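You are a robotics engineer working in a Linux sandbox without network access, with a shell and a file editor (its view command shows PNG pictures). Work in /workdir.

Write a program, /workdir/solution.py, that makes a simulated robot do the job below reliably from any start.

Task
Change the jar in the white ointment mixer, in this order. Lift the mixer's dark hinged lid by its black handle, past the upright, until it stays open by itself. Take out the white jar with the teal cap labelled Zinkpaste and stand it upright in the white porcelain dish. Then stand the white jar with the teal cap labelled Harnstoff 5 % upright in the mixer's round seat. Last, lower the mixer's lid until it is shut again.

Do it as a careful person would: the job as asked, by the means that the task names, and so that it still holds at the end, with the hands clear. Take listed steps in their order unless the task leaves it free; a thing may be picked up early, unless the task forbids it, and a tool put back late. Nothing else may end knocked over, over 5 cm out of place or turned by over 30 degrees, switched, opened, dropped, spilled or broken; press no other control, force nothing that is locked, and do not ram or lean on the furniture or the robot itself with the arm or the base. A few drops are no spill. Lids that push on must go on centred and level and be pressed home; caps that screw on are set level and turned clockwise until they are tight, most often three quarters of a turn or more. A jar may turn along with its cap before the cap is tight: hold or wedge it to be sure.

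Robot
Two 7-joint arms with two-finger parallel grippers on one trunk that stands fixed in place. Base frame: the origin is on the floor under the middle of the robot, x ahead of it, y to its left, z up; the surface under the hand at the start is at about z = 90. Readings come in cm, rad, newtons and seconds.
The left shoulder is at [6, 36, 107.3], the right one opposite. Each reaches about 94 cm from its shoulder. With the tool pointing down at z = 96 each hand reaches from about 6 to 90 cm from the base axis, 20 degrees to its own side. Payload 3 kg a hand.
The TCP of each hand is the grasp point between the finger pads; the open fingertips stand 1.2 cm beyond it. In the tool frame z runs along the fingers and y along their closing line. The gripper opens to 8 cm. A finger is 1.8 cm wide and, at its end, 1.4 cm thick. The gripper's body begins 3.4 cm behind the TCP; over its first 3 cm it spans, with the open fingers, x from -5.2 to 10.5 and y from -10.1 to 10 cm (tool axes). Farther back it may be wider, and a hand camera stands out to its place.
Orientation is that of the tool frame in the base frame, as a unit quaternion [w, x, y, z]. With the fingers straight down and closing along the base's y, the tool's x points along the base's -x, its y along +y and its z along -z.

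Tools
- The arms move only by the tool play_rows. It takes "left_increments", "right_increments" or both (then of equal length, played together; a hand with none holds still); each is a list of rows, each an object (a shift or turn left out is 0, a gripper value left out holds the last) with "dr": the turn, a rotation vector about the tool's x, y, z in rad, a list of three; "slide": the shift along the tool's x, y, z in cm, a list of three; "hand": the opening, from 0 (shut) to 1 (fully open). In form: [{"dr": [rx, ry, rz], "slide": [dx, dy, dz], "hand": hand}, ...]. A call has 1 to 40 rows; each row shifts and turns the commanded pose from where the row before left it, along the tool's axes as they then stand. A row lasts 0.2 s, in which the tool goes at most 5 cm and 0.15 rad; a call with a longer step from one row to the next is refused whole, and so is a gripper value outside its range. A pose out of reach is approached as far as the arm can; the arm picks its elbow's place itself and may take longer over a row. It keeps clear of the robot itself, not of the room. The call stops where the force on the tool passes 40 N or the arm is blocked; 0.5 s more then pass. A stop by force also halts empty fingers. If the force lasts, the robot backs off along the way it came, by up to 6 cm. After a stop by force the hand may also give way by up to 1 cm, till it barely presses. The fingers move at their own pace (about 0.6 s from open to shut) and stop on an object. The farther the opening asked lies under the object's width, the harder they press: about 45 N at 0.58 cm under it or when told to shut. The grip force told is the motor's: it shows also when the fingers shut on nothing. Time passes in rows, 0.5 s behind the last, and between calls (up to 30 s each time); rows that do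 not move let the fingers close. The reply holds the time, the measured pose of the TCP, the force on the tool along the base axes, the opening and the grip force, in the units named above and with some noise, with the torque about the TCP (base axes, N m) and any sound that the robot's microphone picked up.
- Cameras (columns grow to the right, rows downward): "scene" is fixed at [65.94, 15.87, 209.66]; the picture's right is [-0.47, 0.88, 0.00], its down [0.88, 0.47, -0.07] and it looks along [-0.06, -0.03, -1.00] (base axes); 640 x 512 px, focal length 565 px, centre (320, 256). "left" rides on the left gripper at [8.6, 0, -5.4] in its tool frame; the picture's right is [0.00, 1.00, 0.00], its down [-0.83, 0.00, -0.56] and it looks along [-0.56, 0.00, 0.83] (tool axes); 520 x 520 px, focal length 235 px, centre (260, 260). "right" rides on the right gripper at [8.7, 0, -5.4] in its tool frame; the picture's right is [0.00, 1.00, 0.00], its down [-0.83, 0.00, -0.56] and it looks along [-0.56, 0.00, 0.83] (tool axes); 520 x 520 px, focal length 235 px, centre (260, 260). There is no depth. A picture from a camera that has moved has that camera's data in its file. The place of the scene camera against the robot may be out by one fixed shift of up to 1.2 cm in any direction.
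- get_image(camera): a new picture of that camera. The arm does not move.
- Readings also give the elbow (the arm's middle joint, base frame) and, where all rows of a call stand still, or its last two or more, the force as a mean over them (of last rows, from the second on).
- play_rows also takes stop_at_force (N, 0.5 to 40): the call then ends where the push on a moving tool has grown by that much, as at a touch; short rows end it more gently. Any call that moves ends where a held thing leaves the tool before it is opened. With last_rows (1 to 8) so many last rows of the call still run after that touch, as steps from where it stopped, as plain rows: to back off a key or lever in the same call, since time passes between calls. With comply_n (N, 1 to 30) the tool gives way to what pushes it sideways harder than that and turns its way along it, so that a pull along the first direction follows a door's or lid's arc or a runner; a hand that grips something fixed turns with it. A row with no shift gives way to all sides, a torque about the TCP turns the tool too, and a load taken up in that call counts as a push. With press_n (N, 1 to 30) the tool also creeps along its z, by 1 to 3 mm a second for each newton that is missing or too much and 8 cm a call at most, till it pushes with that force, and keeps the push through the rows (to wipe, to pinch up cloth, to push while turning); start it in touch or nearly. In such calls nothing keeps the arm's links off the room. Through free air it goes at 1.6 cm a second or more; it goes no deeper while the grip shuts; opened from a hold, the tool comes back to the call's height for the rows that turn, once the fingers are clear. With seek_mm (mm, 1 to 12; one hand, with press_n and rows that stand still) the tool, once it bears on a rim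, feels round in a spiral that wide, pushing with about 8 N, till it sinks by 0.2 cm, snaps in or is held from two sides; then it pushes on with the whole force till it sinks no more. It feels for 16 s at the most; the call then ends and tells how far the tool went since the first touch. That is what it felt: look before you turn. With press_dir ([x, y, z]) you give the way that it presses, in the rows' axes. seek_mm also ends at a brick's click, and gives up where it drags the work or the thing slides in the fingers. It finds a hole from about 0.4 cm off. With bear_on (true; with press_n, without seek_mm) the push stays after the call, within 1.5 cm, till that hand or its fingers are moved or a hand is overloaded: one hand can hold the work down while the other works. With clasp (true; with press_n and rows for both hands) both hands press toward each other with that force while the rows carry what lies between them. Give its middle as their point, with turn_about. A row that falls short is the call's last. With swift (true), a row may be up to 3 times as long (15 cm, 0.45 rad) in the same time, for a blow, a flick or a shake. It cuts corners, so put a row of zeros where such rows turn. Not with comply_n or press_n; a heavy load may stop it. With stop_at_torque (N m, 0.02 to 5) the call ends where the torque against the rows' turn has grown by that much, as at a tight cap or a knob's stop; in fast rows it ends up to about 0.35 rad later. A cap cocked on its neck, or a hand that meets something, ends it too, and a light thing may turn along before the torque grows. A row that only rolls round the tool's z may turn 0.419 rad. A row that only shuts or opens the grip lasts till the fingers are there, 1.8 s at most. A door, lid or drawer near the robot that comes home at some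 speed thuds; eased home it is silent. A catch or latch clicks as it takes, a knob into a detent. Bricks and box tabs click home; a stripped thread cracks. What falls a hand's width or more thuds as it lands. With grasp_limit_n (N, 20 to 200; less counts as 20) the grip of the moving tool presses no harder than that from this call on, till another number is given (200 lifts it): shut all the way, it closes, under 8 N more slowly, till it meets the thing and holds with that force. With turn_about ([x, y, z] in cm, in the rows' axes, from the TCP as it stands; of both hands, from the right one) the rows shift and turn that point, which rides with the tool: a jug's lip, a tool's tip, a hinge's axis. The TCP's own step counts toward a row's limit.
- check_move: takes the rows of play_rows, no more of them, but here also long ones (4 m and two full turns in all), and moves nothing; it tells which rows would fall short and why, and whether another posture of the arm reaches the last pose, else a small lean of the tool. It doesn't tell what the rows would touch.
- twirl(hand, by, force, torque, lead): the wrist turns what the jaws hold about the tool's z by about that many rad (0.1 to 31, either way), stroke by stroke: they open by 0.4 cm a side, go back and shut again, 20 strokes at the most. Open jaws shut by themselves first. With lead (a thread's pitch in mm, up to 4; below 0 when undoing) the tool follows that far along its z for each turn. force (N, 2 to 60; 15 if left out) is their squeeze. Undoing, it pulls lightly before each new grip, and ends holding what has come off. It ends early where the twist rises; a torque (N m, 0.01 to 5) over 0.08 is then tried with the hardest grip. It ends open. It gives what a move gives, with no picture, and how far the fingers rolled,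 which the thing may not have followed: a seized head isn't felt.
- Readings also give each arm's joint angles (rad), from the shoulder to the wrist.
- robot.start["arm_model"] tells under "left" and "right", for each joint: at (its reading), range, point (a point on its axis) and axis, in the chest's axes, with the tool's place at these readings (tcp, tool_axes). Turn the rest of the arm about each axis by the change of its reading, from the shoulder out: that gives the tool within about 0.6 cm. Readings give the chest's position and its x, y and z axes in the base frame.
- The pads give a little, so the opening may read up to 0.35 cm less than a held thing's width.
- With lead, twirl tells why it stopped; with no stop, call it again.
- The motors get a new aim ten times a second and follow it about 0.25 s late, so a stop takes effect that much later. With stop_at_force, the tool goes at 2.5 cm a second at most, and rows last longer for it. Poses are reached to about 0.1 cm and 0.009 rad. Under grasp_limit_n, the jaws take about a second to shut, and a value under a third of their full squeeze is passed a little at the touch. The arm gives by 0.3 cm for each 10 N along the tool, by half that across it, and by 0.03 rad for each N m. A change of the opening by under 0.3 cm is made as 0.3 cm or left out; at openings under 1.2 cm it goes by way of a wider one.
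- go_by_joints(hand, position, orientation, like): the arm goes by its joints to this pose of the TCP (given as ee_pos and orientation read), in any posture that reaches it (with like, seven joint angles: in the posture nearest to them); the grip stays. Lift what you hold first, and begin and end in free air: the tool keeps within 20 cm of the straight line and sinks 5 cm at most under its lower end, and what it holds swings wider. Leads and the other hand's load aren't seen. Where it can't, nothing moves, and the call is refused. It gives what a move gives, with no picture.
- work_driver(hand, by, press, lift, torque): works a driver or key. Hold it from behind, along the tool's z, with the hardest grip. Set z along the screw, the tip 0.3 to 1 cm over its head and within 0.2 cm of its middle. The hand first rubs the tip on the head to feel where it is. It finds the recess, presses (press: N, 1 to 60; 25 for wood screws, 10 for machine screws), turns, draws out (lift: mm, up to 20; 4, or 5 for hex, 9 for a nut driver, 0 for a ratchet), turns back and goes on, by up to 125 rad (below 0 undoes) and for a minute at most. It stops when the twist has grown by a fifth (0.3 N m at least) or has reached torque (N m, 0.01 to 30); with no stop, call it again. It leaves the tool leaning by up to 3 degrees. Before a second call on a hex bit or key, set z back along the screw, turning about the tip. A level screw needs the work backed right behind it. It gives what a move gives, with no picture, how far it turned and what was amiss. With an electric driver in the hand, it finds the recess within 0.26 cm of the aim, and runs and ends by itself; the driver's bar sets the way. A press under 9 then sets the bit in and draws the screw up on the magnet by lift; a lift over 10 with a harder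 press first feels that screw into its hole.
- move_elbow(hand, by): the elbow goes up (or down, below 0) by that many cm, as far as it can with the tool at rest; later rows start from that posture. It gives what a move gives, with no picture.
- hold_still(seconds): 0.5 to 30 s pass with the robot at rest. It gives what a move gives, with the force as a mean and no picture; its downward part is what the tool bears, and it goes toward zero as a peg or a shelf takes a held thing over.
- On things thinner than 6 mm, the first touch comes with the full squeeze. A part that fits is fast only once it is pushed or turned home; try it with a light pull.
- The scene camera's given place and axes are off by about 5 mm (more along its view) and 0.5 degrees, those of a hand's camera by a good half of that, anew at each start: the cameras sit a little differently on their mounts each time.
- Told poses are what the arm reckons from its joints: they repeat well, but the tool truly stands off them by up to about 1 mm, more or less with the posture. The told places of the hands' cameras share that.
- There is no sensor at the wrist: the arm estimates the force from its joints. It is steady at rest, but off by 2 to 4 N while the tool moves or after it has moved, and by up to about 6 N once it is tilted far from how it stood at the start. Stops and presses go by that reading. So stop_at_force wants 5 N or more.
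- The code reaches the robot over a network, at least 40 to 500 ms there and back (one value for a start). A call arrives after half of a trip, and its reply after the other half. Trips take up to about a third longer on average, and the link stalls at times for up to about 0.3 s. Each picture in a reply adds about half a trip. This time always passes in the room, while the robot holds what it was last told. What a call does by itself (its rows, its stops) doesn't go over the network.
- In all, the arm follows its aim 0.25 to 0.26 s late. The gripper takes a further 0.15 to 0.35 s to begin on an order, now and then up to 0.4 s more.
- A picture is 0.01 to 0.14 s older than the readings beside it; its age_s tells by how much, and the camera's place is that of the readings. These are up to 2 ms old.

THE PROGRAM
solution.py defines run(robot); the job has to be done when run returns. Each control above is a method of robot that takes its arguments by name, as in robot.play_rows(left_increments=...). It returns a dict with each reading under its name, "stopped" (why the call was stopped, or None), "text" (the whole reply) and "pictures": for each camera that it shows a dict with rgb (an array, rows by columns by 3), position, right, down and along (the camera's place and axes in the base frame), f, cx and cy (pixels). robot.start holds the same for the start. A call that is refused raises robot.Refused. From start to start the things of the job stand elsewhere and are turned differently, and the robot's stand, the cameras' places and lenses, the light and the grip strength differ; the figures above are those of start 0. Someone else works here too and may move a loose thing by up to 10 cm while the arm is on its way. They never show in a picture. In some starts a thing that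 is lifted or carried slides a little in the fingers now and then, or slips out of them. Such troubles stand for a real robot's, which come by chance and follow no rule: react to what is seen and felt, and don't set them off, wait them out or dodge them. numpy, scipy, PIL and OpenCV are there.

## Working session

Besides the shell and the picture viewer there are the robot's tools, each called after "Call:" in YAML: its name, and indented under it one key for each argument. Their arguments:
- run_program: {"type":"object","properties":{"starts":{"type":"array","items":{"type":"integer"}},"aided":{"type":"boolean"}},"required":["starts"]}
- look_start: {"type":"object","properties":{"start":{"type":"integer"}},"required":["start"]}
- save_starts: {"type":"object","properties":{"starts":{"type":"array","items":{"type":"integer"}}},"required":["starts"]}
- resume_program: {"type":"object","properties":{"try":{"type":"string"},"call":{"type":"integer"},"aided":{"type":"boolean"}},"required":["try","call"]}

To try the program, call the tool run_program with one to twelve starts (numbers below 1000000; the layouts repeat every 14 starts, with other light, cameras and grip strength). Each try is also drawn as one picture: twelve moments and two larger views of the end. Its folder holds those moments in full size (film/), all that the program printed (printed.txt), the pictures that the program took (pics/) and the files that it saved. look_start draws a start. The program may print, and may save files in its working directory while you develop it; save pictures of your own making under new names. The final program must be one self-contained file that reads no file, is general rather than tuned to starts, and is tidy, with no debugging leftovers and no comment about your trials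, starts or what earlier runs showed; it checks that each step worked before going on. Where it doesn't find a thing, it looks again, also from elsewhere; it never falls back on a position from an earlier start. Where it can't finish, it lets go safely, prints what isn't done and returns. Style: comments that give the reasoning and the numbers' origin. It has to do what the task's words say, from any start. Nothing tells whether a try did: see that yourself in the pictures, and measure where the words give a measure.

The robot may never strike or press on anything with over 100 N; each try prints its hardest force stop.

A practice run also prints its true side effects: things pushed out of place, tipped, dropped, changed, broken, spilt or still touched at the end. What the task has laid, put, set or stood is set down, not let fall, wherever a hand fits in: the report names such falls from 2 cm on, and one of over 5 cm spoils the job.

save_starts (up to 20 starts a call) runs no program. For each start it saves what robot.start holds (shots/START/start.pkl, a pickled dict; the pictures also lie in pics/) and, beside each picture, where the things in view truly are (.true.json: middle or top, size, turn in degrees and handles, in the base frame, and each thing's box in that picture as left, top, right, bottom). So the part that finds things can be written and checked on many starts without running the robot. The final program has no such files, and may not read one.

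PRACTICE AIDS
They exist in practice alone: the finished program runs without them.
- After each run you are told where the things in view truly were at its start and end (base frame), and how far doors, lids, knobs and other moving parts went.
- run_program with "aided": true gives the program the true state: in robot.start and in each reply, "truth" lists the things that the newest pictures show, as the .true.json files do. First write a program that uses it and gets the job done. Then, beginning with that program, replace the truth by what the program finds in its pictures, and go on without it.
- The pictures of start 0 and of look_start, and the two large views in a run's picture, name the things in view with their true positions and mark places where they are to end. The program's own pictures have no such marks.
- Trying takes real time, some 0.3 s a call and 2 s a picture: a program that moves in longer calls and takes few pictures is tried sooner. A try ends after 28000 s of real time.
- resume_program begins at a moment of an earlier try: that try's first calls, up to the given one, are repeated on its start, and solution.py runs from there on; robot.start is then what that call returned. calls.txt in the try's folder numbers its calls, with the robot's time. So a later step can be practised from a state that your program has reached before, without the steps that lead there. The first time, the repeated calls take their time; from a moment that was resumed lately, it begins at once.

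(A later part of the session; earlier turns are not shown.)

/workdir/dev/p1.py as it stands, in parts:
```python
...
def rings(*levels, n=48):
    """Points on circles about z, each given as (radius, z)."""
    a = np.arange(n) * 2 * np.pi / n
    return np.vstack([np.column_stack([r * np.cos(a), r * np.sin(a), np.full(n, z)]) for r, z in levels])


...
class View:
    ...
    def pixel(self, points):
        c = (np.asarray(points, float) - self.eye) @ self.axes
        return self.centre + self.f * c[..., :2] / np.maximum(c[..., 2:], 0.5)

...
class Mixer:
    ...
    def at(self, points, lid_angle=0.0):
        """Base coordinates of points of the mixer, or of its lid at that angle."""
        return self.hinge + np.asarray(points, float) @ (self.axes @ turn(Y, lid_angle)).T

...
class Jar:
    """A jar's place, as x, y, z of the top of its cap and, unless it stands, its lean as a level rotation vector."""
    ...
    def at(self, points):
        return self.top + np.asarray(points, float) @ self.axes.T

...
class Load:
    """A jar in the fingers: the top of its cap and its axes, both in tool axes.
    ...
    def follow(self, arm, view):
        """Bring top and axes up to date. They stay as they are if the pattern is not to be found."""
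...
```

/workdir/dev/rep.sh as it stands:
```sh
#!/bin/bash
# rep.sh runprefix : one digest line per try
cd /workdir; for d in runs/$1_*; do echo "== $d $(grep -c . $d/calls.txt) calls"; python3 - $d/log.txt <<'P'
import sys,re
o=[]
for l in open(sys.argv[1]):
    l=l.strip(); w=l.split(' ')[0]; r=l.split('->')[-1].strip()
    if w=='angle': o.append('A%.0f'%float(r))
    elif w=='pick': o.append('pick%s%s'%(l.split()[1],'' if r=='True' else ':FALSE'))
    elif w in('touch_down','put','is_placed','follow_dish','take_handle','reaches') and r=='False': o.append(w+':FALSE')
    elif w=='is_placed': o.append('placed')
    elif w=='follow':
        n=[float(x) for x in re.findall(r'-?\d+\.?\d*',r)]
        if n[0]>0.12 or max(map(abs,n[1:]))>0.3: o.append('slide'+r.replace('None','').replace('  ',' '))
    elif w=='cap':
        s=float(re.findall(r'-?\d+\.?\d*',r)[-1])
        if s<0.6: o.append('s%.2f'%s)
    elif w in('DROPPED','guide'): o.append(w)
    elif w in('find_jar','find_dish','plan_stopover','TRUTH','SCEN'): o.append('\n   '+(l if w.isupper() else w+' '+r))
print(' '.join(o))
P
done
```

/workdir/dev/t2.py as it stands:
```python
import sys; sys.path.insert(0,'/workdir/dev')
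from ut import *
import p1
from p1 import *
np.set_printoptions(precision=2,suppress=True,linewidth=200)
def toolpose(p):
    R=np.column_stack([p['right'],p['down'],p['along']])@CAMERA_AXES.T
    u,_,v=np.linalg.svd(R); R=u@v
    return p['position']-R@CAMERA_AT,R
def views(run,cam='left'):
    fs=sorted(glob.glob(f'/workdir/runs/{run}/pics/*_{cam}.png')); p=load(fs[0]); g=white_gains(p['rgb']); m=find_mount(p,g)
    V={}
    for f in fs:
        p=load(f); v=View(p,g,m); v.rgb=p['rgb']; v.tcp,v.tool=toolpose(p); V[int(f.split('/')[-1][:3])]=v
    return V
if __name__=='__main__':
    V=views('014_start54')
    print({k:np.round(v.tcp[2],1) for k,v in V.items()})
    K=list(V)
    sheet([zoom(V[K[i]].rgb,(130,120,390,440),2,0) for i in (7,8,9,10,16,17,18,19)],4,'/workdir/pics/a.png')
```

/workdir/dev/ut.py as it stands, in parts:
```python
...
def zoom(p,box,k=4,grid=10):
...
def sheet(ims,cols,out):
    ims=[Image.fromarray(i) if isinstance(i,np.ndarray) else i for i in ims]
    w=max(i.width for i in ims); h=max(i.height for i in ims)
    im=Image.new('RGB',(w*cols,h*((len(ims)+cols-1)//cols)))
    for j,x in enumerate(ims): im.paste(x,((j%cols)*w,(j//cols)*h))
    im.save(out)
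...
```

Call:
run_program:
  starts: [80,81,82,83,84,85,86,87,88,89,90,91]

```text
start 80: the program ran to its end; ended at 185 s after 108 calls; force stops 0; side effects: none; picture: runs/030_start80/film.png
truly, at the start (base frame, cm): ointment mixer lid middle [77.3, 30.0, 109.6], turned to -0.0 degrees (shut 0.0, open 100.0); catch dish top [65.5, -5.6, 90.7], turned -91.0 degrees; mixing jar middle [53.0, 11.0, 93.6], turned -90.0 degrees
truly, at the end (base frame, cm): ointment mixer lid middle [77.3, 30.0, 109.6], turned to -0.0 degrees (shut 0.0, open 100.0); mixing jar middle [65.4, -5.5, 94.3], turned -133.0 degrees; catch dish top [65.5, -5.6, 90.7], turned -91.0 degrees
truly, parts that move: ointment mixer lid turns from 0 (shut) to 100 (open) degrees: -0 at the start, -0 to 100 on the way, -0 at the end; ointment mixer stop key slides from 0 (shut) to 2 (open) mm: -0 at the start, -0 to -0 on the way, -0 at the end; ointment mixer start key slides from 0 (shut) to 2 (open) mm: -0 at the start, -0 to -0 on the way, -0 at the end; ointment mixer power switch turns from -12 (shut) to 12 (open) degrees: -12 at the start, -12 to -12 on the way, -12 at the end; ointment mixer time dial turns from 0 (shut) to 180 (open) degrees: 0 at the start, 0 to 0 on the way, 0 at the end; making bench first unit first drawer slides from 0 (shut) to 430 (open) mm: 0 at the start, 0 to 0 on the way, 0 at the end; mixer cup turns from 0 (shut) to 360 (open) degrees: -0 at the start, -0 to 0.3 on the way, 0.3 at the end; hotplate stirrer heat dial turns from 0 (shut) to 240 (open) degrees: 0 at the start, 0 to 0 on the way, 0 at the end
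t70 [ 76.44  29.91 114.03] stopped in row 3 (left hand): the held thing left the tool; the commanded pose is now the measured o
The jar slipped from the fingers.
The jar is changed and the lid is shut.

start 81: the program ran to its end; ended at 166 s after 80 calls; force stops 0; side effects: none; picture: runs/030_start81/film.png
truly, at the start (base frame, cm): ointment mixer lid middle [72.3, 30.0, 109.6], turned to -0.0 degrees (shut 0.0, open 100.0); catch dish top [73.2, 5.1, 90.7], turned -42.0 degrees; mixing jar middle [48.0, 11.0, 93.6], turned -90.0 degrees; lid middle [48.0, 11.0, 96.8], turned -90.0 degrees
truly, at the end (base frame, cm): ointment mixer lid middle [72.3, 30.0, 109.6], turned to -0.0 degrees (shut 0.0, open 100.0); mixing jar middle [73.1, 5.1, 94.3], turned -39.0 degrees; catch dish top [73.2, 5.1, 90.7], turned -42.0 degrees; ointment mixer start key middle [58.0, 28.0, 100.1], slid to -0.0 (shut 0.0, open 0.2); ointment mixer stop key middle [58.0, 23.5, 100.1], slid to -0.0 (shut 0.0, open 0.2)
truly, parts that move: ointment mixer lid turns from 0 (shut) to 100 (open) degrees: -0 at the start, -0 to 100 on the way, -0 at the end; ointment mixer stop key slides from 0 (shut) to 2 (open) mm: -0 at the start, -0 to -0 on the way, -0 at the end; ointment mixer start key slides from 0 (shut) to 2 (open) mm: -0 at the start, -0 to -0 on the way, -0 at the end; ointment mixer power switch turns from -12 (shut) to 12 (open) degrees: -12 at the start, -12 to -12 on the way, -12 at the end; ointment mixer time dial turns from 0 (shut) to 180 (open) degrees: 0 at the start, 0 to 0 on the way, 0 at the end; making bench first unit first drawer slides from 0 (shut) to 430 (open) mm: 0 at the start, 0 to 0 on the way, 0 at the end;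 mixer cup turns from 0 (shut) to 360 (open) degrees: 0 at the start, 0 to 0 on the way, -0 at the end; hotplate stirrer heat dial turns from 0 (shut) to 240 (open) degrees: 0 at the start, 0 to 0 on the way, 0 at the end
The jar is changed and the lid is shut.

start 82: the program ran to its end; ended at 154 s after 80 calls; force stops 0; side effects: none; picture: runs/030_start82/film.png
truly, at the start (base frame, cm): ointment mixer lid middle [72.3, 25.0, 109.6], turned to -0.0 degrees (shut 0.0, open 100.0); catch dish top [81.8, -9.9, 90.7], turned 76.0 degrees; mixing jar middle [48.0, 6.0, 93.6], turned -90.0 degrees
truly, at the end (base frame, cm): ointment mixer lid middle [72.3, 25.0, 109.6], turned to -0.0 degrees (shut 0.0, open 100.0); mixing jar middle [81.7, -9.8, 94.3], turned -111.0 degrees; catch dish top [81.8, -9.9, 90.7], turned 76.0 degrees; ointment mixer start key middle [58.0, 23.0, 100.1], slid to -0.0 (shut 0.0, open 0.2)
truly, parts that move: ointment mixer lid turns from 0 (shut) to 100 (open) degrees: -0 at the start, -0 to 100 on the way, -0 at the end; ointment mixer stop key slides from 0 (shut) to 2 (open) mm: -0 at the start, -0 to -0 on the way, -0 at the end; ointment mixer start key slides from 0 (shut) to 2 (open) mm: -0 at the start, -0 to -0 on the way, -0 at the end; ointment mixer power switch turns from -12 (shut) to 12 (open) degrees: -12 at the start, -12 to -12 on the way, -12 at the end; ointment mixer time dial turns from 0 (shut) to 180 (open) degrees: 0 at the start, 0 to 0 on the way, 0 at the end; making bench first unit first drawer slides from 0 (shut) to 430 (open) mm: 0 at the start, 0 to 0 on the way, 0 at the end; mixer cup turns from 0 (shut) to 360 (open) degrees: 0 at the start, -0.1 to 0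 on the way, -0.1 at the end; hotplate stirrer heat dial turns from 0 (shut) to 240 (open) degrees: 0 at the start, 0 to 0 on the way, 0 at the end
The jar is changed and the lid is shut.

start 83: the program ran to its end; ended at 159 s after 80 calls; force stops 0; side effects: none; picture: runs/030_start83/film.png
truly, at the start (base frame, cm): ointment mixer lid middle [72.3, 25.0, 109.6], turned to -0.0 degrees (shut 0.0, open 100.0); catch dish top [70.0, -4.6, 90.7], turned -143.0 degrees; mixing jar middle [48.0, 6.0, 93.6], turned -90.0 degrees
truly, at the end (base frame, cm): ointment mixer lid middle [72.3, 25.0, 109.6], turned to -0.0 degrees (shut 0.0, open 100.0); mixing jar middle [70.0, -4.5, 94.3], turned -110.0 degrees; catch dish top [70.0, -4.6, 90.7], turned -143.0 degrees; ointment mixer start key middle [58.0, 23.0, 100.1], slid to -0.0 (shut 0.0, open 0.2)
truly, parts that move: ointment mixer lid turns from 0 (shut) to 100 (open) degrees: -0 at the start, -0 to 100 on the way, -0 at the end; ointment mixer stop key slides from 0 (shut) to 2 (open) mm: -0 at the start, -0 to -0 on the way, -0 at the end; ointment mixer start key slides from 0 (shut) to 2 (open) mm: -0 at the start, -0 to -0 on the way, -0 at the end; ointment mixer power switch turns from -12 (shut) to 12 (open) degrees: -12 at the start, -12 to -12 on the way, -12 at the end; ointment mixer time dial turns from 0 (shut) to 180 (open) degrees: 0 at the start, 0 to 0 on the way, 0 at the end; making bench first unit first drawer slides from 0 (shut) to 430 (open) mm: 0 at the start, 0 to 0 on the way, 0 at the end; mixer cup turns from 0 (shut) to 360 (open) degrees: -0 at the start, -0.2 to -0 on the way, -0.2 at the end; hotplate stirrer heat dial turns from 0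 (shut) to 240 (open) degrees: 0 at the start, 0 to 0 on the way, 0 at the end
The jar is changed and the lid is shut.

start 84: the program ran to its end; ended at 149 s after 80 calls; force stops 0; side effects: none; picture: runs/030_start84/film.png
truly, at the start (base frame, cm): ointment mixer lid middle [72.3, 30.0, 109.6], turned to -0.0 degrees (shut 0.0, open 100.0); catch dish top [82.6, -4.1, 90.7], turned 18.0 degrees; mixing jar middle [48.0, 11.0, 93.6], turned -90.0 degrees
truly, at the end (base frame, cm): ointment mixer lid middle [72.3, 30.0, 109.6], turned to -0.0 degrees (shut 0.0, open 100.0); mixing jar middle [82.4, -4.0, 94.3], turned -110.0 degrees; catch dish top [82.6, -4.1, 90.7], turned 18.0 degrees; ointment mixer start key middle [58.0, 28.0, 100.1], slid to -0.0 (shut 0.0, open 0.2); ointment mixer stop key middle [58.0, 23.5, 100.1], slid to -0.0 (shut 0.0, open 0.2)
truly, parts that move: ointment mixer lid turns from 0 (shut) to 100 (open) degrees: -0 at the start, -0 to 100 on the way, -0 at the end; ointment mixer stop key slides from 0 (shut) to 2 (open) mm: -0 at the start, -0 to -0 on the way, -0 at the end; ointment mixer start key slides from 0 (shut) to 2 (open) mm: -0 at the start, -0 to -0 on the way, -0 at the end; ointment mixer power switch turns from -12 (shut) to 12 (open) degrees: -12 at the start, -12 to -12 on the way, -12 at the end; ointment mixer time dial turns from 0 (shut) to 180 (open) degrees: 0 at the start, 0 to 0 on the way, 0 at the end; making bench first unit first drawer slides from 0 (shut) to 430 (open) mm: 0 at the start, 0 to 0 on the way, 0 at the end; mixer cup turns from 0 (shut) to 360 (open) degrees: 0 at the start, 0 to 0.1 on the way, 0.1 at the end; hotplate stirrer heat dial turns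 from 0 (shut) to 240 (open) degrees: 0 at the start, 0 to 0 on the way, 0 at the end
The jar is changed and the lid is shut.

start 85: the program ran to its end; ended at 156 s after 80 calls; force stops 0; side effects: none; picture: runs/030_start85/film.png
truly, at the start (base frame, cm): ointment mixer lid middle [72.3, 25.0, 109.6], turned to -0.0 degrees (shut 0.0, open 100.0); catch dish top [72.8, -1.3, 90.7], turned 12.0 degrees; mixing jar middle [48.0, 6.0, 93.6], turned -90.0 degrees
truly, at the end (base frame, cm): ointment mixer lid middle [72.3, 25.0, 109.6], turned to -0.0 degrees (shut 0.0, open 100.0); mixing jar middle [72.7, -1.2, 94.3], turned -118.0 degrees; catch dish top [72.8, -1.3, 90.7], turned 12.0 degrees; ointment mixer start key middle [58.0, 23.0, 100.1], slid to -0.0 (shut 0.0, open 0.2)
truly, parts that move: ointment mixer lid turns from 0 (shut) to 100 (open) degrees: -0 at the start, -0 to 100 on the way, -0 at the end; ointment mixer stop key slides from 0 (shut) to 2 (open) mm: -0 at the start, -0 to -0 on the way, -0 at the end; ointment mixer start key slides from 0 (shut) to 2 (open) mm: -0 at the start, -0 to -0 on the way, -0 at the end; ointment mixer power switch turns from -12 (shut) to 12 (open) degrees: -12 at the start, -12 to -12 on the way, -12 at the end; ointment mixer time dial turns from 0 (shut) to 180 (open) degrees: 0 at the start, 0 to 0 on the way, 0 at the end; making bench first unit first drawer slides from 0 (shut) to 430 (open) mm: 0 at the start, 0 to 0 on the way, 0 at the end; mixer cup turns from 0 (shut) to 360 (open) degrees: -0 at the start, -0 to 0.1 on the way, 0 at the end; hotplate stirrer heat dial turns from 0 (shut) to 240 (open) degrees: 0 at the start, 0 to 0 on the way, 0 at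 the end
The jar is changed and the lid is shut.

start 86: the program ran to its end; ended at 179 s after 99 calls; force stops 0; side effects: none; picture: runs/030_start86/film.png
truly, at the start (base frame, cm): ointment mixer lid middle [72.3, 25.0, 109.6], turned to -0.0 degrees (shut 0.0, open 100.0); catch dish top [69.8, -3.5, 90.7], turned -176.0 degrees; mixing jar middle [48.0, 6.0, 93.6], turned -90.0 degrees
truly, at the end (base frame, cm): ointment mixer lid middle [72.3, 25.0, 109.6], turned to -0.0 degrees (shut 0.0, open 100.0); mixing jar middle [69.6, -3.4, 94.3], turned -110.0 degrees; catch dish top [69.8, -3.5, 90.7], turned -176.0 degrees; ointment mixer start key middle [58.0, 23.0, 100.1], slid to -0.0 (shut 0.0, open 0.2)
truly, parts that move: ointment mixer lid turns from 0 (shut) to 100 (open) degrees: -0 at the start, -0 to 100 on the way, -0 at the end; ointment mixer stop key slides from 0 (shut) to 2 (open) mm: -0 at the start, -0 to -0 on the way, -0 at the end; ointment mixer start key slides from 0 (shut) to 2 (open) mm: -0 at the start, -0 to -0 on the way, -0 at the end; ointment mixer power switch turns from -12 (shut) to 12 (open) degrees: -12 at the start, -12 to -12 on the way, -12 at the end; ointment mixer time dial turns from 0 (shut) to 180 (open) degrees: 0 at the start, 0 to 0 on the way, 0 at the end; making bench first unit first drawer slides from 0 (shut) to 430 (open) mm: 0 at the start, 0 to 0 on the way, 0 at the end; mixer cup turns from 0 (shut) to 360 (open) degrees: -0 at the start, -0 to -0 on the way, 0 at the end; hotplate stirrer heat dial turns from 0 (shut) to 240 (open) degrees: 0 at the start, 0 to 0 on the way, 0 at the end
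t78 [ 47.95   5.99 102.22] stopped in row 3 (left hand): the held thing left the tool; the commanded pose is now the measured o
The jar slipped from the fingers.
The jar is changed and the lid is shut.

start 87: the program ran to its end; ended at 217 s after 118 calls; force stops 0; side effects: none; picture: runs/030_start87/film.png
truly, at the start (base frame, cm): ointment mixer lid middle [72.3, 25.0, 109.6], turned to -0.0 degrees (shut 0.0, open 100.0); catch dish top [68.2, -3.4, 90.7], turned 49.0 degrees; mixing jar middle [48.0, 6.0, 93.6], turned -90.0 degrees; lid middle [48.0, 6.0, 96.8], turned -90.0 degrees; ointment mixer power switch middle [57.9, 13.5, 100.3], turned to -12.0 degrees (shut -12.0, open 12.0)
truly, at the end (base frame, cm): ointment mixer lid middle [72.3, 25.0, 109.6], turned to -0.0 degrees (shut 0.0, open 100.0); mixing jar middle [68.7, -3.5, 94.3], turned -103.0 degrees; catch dish top [68.2, -3.4, 90.7], turned 49.0 degrees; ointment mixer start key middle [58.0, 23.0, 100.1], slid to -0.0 (shut 0.0, open 0.2)
truly, parts that move: ointment mixer lid turns from 0 (shut) to 100 (open) degrees: -0 at the start, -0 to 100 on the way, -0 at the end; ointment mixer power switch turns from -12 (shut) to 12 (open) degrees: -12 at the start, -12 to -12 on the way, -12 at the end; ointment mixer stop key slides from 0 (shut) to 2 (open) mm: -0 at the start, -0 to -0 on the way, -0 at the end; ointment mixer start key slides from 0 (shut) to 2 (open) mm: -0 at the start, -0 to -0 on the way, -0 at the end; ointment mixer time dial turns from 0 (shut) to 180 (open) degrees: 0 at the start, 0 to 0 on the way, 0 at the end; making bench first unit first drawer slides from 0 (shut) to 430 (open) mm: 0 at the start, 0 to 0 on the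 way, 0 at the end; mixer cup turns from 0 (shut) to 360 (open) degrees: -0 at the start, -0 to -0 on the way, -0 at the end; hotplate stirrer heat dial turns from 0 (shut) to 240 (open) degrees: 0 at the start, 0 to 0 on the way, 0 at the end
t55 [ 71.51  24.94 114.04] stopped in row 3 (left hand): the held thing left the tool; the commanded pose is now the measured o
The jar slipped from the fingers.
t110 [ 47.91   6.   102.23] stopped in row 3 (left hand): the held thing left the tool; the commanded pose is now the measured o
The jar slipped from the fingers.
The jar is changed and the lid is shut.

start 88: the program ran to its end; ended at 186 s after 80 calls; force stops 0; side effects: none; picture: runs/030_start88/film.png
truly, at the start (base frame, cm): ointment mixer lid middle [72.3, 30.0, 109.6], turned to -0.0 degrees (shut 0.0, open 100.0); catch dish top [67.7, 1.2, 90.7], turned 96.0 degrees; mixing jar middle [48.0, 11.0, 93.6], turned -90.0 degrees
truly, at the end (base frame, cm): ointment mixer lid middle [72.3, 30.0, 109.6], turned to -0.0 degrees (shut 0.0, open 100.0); mixing jar middle [67.5, 1.2, 94.3], turned -109.0 degrees; catch dish top [67.7, 1.2, 90.7], turned 96.0 degrees; ointment mixer start key middle [58.0, 28.0, 100.1], slid to -0.0 (shut 0.0, open 0.2); ointment mixer stop key middle [58.0, 23.5, 100.1], slid to -0.0 (shut 0.0, open 0.2)
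truly, parts that move: ointment mixer lid turns from 0 (shut) to 100 (open) degrees: -0 at the start, -0 to 100 on the way, -0 at the end; ointment mixer stop key slides from 0 (shut) to 2 (open) mm: -0 at the start, -0 to -0 on the way, -0 at the end; ointment mixer start key slides from 0 (shut) to 2 (open) mm: -0 at the start, -0 to -0 on the way, -0 at the end; ointment mixer power switch turns from -12 (shut) to 12 (open) degrees: -12 at the start, -12 to -12 on the way, -12 at the end; ointment mixer time dial turns from 0 (shut) to 180 (open) degrees: 0 at the start, 0 to 0 on the way, 0 at the end; making bench first unit first drawer slides from 0 (shut) to 430 (open) mm: 0 at the start, 0 to 0 on the way, 0 at the end; mixer cup turns from 0 (shut) to 360 (open) degrees: -0 at the start, -0.1 to -0 on the way, -0.1 at the end; hotplate stirrer heat dial turns from 0 (shut) to 240 (open) degrees: 0 at the start, 0 to 0 on the way, 0 at the end
The jar is changed and the lid is shut.

start 89: the program ran to its end; ended at 184 s after 80 calls; force stops 0; side effects: none; picture: runs/030_start89/film.png
truly, at the start (base frame, cm): ointment mixer lid middle [72.3, 30.0, 109.6], turned to -0.0 degrees (shut 0.0, open 100.0); catch dish top [68.8, -0.1, 90.7], turned -134.0 degrees; mixing jar middle [48.0, 11.0, 93.6], turned -90.0 degrees; lid middle [48.0, 11.0, 96.8], turned -90.0 degrees
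truly, at the end (base frame, cm): ointment mixer lid middle [72.3, 30.0, 109.6], turned to -0.0 degrees (shut 0.0, open 100.0); mixing jar middle [68.6, -0.1, 94.3], turned -110.0 degrees; catch dish top [68.8, -0.1, 90.7], turned -134.0 degrees; ointment mixer start key middle [58.0, 28.0, 100.1], slid to -0.0 (shut 0.0, open 0.2); ointment mixer stop key middle [58.0, 23.5, 100.1], slid to -0.0 (shut 0.0, open 0.2)
truly, parts that move: ointment mixer lid turns from 0 (shut) to 100 (open) degrees: -0 at the start, -0 to 100 on the way, -0 at the end; ointment mixer stop key slides from 0 (shut) to 2 (open) mm: -0 at the start, -0 to -0 on the way, -0 at the end; ointment mixer start key slides from 0 (shut) to 2 (open) mm: -0 at the start, -0 to -0 on the way, -0 at the end; ointment mixer power switch turns from -12 (shut) to 12 (open) degrees: -12 at the start, -12 to -12 on the way, -12 at the end; ointment mixer time dial turns from 0 (shut) to 180 (open) degrees: 0 at the start, 0 to 0 on the way, 0 at the end; making bench first unit first drawer slides from 0 (shut) to 430 (open) mm: 0 at the start, 0 to 0 on the way, 0 at the end; mixer cup turns from 0 (shut) to 360 (open) degrees: 0 at the start, -0.1 to 0 on the way, -0 at the end; hotplate stirrer heat dial turns from 0 (shut) to 240 (open) degrees: 0 at the start, 0 to 0 on the way, 0 at the end
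The jar is changed and the lid is shut.

start 90: the program ran to its end; ended at 161 s after 80 calls; force stops 0; side effects: none; picture: runs/030_start90/film.png
truly, at the start (base frame, cm): ointment mixer lid middle [72.3, 25.0, 109.6], turned to -0.0 degrees (shut 0.0, open 100.0); catch dish top [69.7, -5.0, 90.7], turned 132.0 degrees; mixing jar middle [48.0, 6.0, 93.6], turned -90.0 degrees; lid middle [48.0, 6.0, 96.8], turned -90.0 degrees
truly, at the end (base frame, cm): ointment mixer lid middle [72.3, 25.0, 109.6], turned to -0.0 degrees (shut 0.0, open 100.0); mixing jar middle [69.7, -4.9, 94.3], turned -110.0 degrees; catch dish top [69.7, -5.0, 90.7], turned 132.0 degrees; ointment mixer start key middle [58.0, 23.0, 100.1], slid to -0.0 (shut 0.0, open 0.2)
truly, parts that move: ointment mixer lid turns from 0 (shut) to 100 (open) degrees: -0 at the start, -0 to 100 on the way, -0 at the end; ointment mixer stop key slides from 0 (shut) to 2 (open) mm: -0 at the start, -0 to -0 on the way, -0 at the end; ointment mixer start key slides from 0 (shut) to 2 (open) mm: -0 at the start, -0 to -0 on the way, -0 at the end; ointment mixer power switch turns from -12 (shut) to 12 (open) degrees: -12 at the start, -12 to -12 on the way, -12 at the end; ointment mixer time dial turns from 0 (shut) to 180 (open) degrees: 0 at the start, 0 to 0 on the way, 0 at the end; making bench first unit first drawer slides from 0 (shut) to 430 (open) mm: 0 at the start, 0 to 0 on the way, 0 at the end; mixer cup turns from 0 (shut) to 360 (open) degrees: -0 at the start, -0.2 to -0 on the way, -0.2 at the end; hotplate stirrer heat dial turns from 0 (shut) to 240 (open) degrees: 0 at the start, 0 to 0 on the way, 0 at the end
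The jar is changed and the lid is shut.

start 91: the program ran to its end; ended at 189 s after 80 calls; force stops 0; side effects: none; picture: runs/030_start91/film.png
truly, at the start (base frame, cm): ointment mixer lid middle [72.3, 25.0, 109.6], turned to -0.0 degrees (shut 0.0, open 100.0); catch dish top [61.2, -0.5, 90.7], turned -66.0 degrees; mixing jar middle [48.0, 6.0, 93.6], turned -90.0 degrees; hotplate stirrer heat dial middle [59.5, -23.3, 98.0], turned to 0.0 degrees (shut 0.0, open 240.0); lid middle [48.0, 6.0, 96.8], turned -90.0 degrees
truly, at the end (base frame, cm): ointment mixer lid middle [72.3, 25.0, 109.6], turned to -0.0 degrees (shut 0.0, open 100.0); mixing jar middle [61.1, -0.4, 94.3], turned -127.0 degrees; catch dish top [61.2, -0.5, 90.7], turned -66.0 degrees; ointment mixer start key middle [58.0, 23.0, 100.1], slid to -0.0 (shut 0.0, open 0.2)
truly, parts that move: ointment mixer lid turns from 0 (shut) to 100 (open) degrees: -0 at the start, -0 to 100 on the way, -0 at the end; hotplate stirrer heat dial turns from 0 (shut) to 240 (open) degrees: 0 at the start, 0 to 0 on the way, 0 at the end; ointment mixer stop key slides from 0 (shut) to 2 (open) mm: -0 at the start, -0 to -0 on the way, -0 at the end; ointment mixer start key slides from 0 (shut) to 2 (open) mm: -0 at the start, -0 to -0 on the way, -0 at the end; ointment mixer power switch turns from -12 (shut) to 12 (open) degrees: -12 at the start, -12 to -12 on the way, -12 at the end; ointment mixer time dial turns from 0 (shut) to 180 (open) degrees: 0 at the start, 0 to 0 on the way, 0 at the end; making bench first unit first drawer slides from 0 (shut) to 430 (open) mm: 0 at the start, 0 to 0 on the way, 0 at the end; mixer cup turns from 0 (shut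) to 360 (open) degrees: 0 at the start, -0.1 to 0 on the way, -0.1 at the end
The jar is changed and the lid is shut.
```

```bash
cd /workdir/dev; cp p1.py p1_v2.py; cp p2.py p2_v2.py; ./rep.sh 030 | cut -c1-230; awk '/find_jar/{f=1} f{print; n++} n>24{exit}' ../runs/030_start87/log.txt | cut -c1-130
```

```text
== runs/030_start80 108 calls
A-0 A84 guide A100 pick(10) DROPPED 
   find_jar None [ 76.5   29.9  109.35   0.     0.  ] pick(10) placed pick(10) placed placed A100 guide A71 A0
== runs/030_start81 80 calls
A0 A100 pick(10) placed pick(10) placed placed A100 guide A71 A0
== runs/030_start82 80 calls
A-0 A100 pick(30) placed pick(10) placed placed A100 guide A71 A0
== runs/030_start83 80 calls
A-0 A100 pick(10) placed pick(10) placed placed A100 guide A72 A-0
== runs/030_start84 80 calls
A-0 A101 s0.51 pick(35) placed pick(10) placed placed A102 guide A70 A-0
== runs/030_start85 80 calls
A0 A100 pick(10) placed pick(10) placed placed A100 guide A71 A-0
== runs/030_start86 99 calls
A-0 A100 pick(10) placed pick(10) DROPPED 
   find_jar None [47.71  5.79 97.48  0.    0.  ] pick(10) placed placed A101 guide A70 A0
== runs/030_start87 118 calls
A0 A100 pick(10) DROPPED 
   find_jar None [ 71.53  25.02 109.34   0.     0.  ] pick(10) slide 0.07 [-0.7  1.11 0.38] slide 0.07 [-0.76 1.1  0.46] slide 0.07 [-0.71 1.07 0.44] slide 0.11 [-0.71 1.11 0.43] placed pick(10) DROPPED 
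   find_jar None [48.01  5.22 97.53  0.    0.  ] pick(10) placed placed A100 guide A70 A-0
== runs/030_start88 80 calls
A-0 A100 pick(10) placed pick(10) placed placed A100 guide A72 A-0
== runs/030_start89 80 calls
A-0 A100 pick(10) placed pick(10) placed placed A100 guide A72 A-0
== runs/030_start90 80 calls
A0 A100 pick(10) placed pick(10) placed placed A100 guide A71 A0
== runs/030_start91 80 calls
A0 A100 pick(10) slide 0.11 [-0.47 0.24 0.51] placed pick(10) placed placed A100 guide A71 A0
find_jar () -> None [ 71.53  25.02 109.34   0.     0.  ]
    t70 l [ 71.47  24.97 115.9 ] w 7.98 F [0.4, -0.2, 0.3] q6 1.14 
cap [ 71.53  25.02 109.34   0.     0.  ] -> ([ 71.54  25.01 109.28   0.     0.  ] [0.98])
    t72 l [ 71.43  25.05 111.48] w 7.98 F [-2.4, -0.9, 1.6] q6 1.035 
cap [ 71.54  25.01 109.28   0.     0.  ] -> ([ 71.56  25.02 109.26   0.     0.  ] [0.97 1.  ])
    t75 l [ 71.5   25.04 106.8 ] w 7.98 F [-0.3, -0.1, 0.6] q6 0.939 
cap [ 71.56  25.02 109.26   0.     0.  ] -> ([ 71.54  25.04 109.28   0.     0.  ] [0.94])
    t77 l [ 71.52  25.06 106.78] w 5.81 F [-0.2, 0.1, 0.7] q6 0.939 
pick (10) -> True 
    t79 l [ 71.49  25.09 113.84] w 5.74 F [-1.1, 0.4, -0.4] q6 1.105 
follow  -> None 0.07 [-0.7   1.11  0.38]
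    t84 l [ 67.11  -3.08 105.8 ] w 5.66 F [-0.4, -0.4, -0.9] q6 0.927 
follow  -> None 0.07 [-0.76  1.1   0.46]
follow_dish (.) -> True 
    t86 l [ 67.26  -2.96 101.51] w 5.66 F [0.2, 0.5, -0.3] q6 0.819 
follow  -> None 0.07 [-0.71  1.07  0.44]
follow_dish (.) -> True 
    t91 l [67.25 -3.04 96.38] w 5.66 F [-0.7, -0.9, 0.3] q6 0.723 stopped in row 21 (left hand): TOUCH
touch_down ([67.36 -2.97 96.93] R) -> True 
follow  -> None 0.11 [-0.71  1.11  0.43]
follow_dish (.) -> True 
    t93 l [67.25 -3.03 96.38] w 7.94 F [-0.8, -0.6, 0.1] q6 0.723 
    t95 l [ 67.23  -2.99 105.42] w 7.94 F [-0.1, -1.3, 0.7] q6 0.899 
put (. .) -> True 
carry (left 10 . .) -> True 
```

```bash
cd /workdir/dev; cat > t13.py <<'E'
from t2 import *
import sys
class A: pass
def arm_of(v):
    a=A(); a.position,a.axes=v.tcp,v.tool; return a
def case(run,z0,top,nth=0):
    V=views(run); K=list(V); ks=[k for k in K if abs(V[k].tcp[2]-z0)<0.25]
    return V,K,ks
V,K,ks=case('030_start87',106.79,None); print(ks)
k0=ks[-1]; nxt=[k for k in K if k>k0][:4]
L=Load(arm_of(V[k0]),Jar([71.56,25.02,109.26]),V[k0]); ims=[]
def draw(v):
    im=zoom(v.rgb,(150,190,370,450),2,0); d=ImageDraw.Draw(im)
    for lv,col in (((2.98,-0.15),'red'),((2.9,-2),'yellow'),((2.88,-3),'blue'),((2.88,-7.2),'blue')):
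        for q in (v.pixel(v.tcp+L.at(rings(lv))@v.tool.T)+.5-[150,190])*2: d.ellipse([q[0]-1,q[1]-1,q[0]+1,q[1]+1],fill=col)
    return im
ims.append(draw(V[k0]))
for k in nxt[:3]:
    L.follow(arm_of(V[k]),V[k]); print(L.slide,L.fun); ims.append(draw(V[k]))
sheet(ims[:3],3,'/workdir/pics/a.png')
E
python3 t13.py
```

```text
[30, 32, 53, 55, 111]
[-3.91  2.59  3.08] 0.3369262218475342
[-3.91  2.59  3.08] 0.5921454429626465
[-3.91  2.59  3.08] 0.44022130966186523
```

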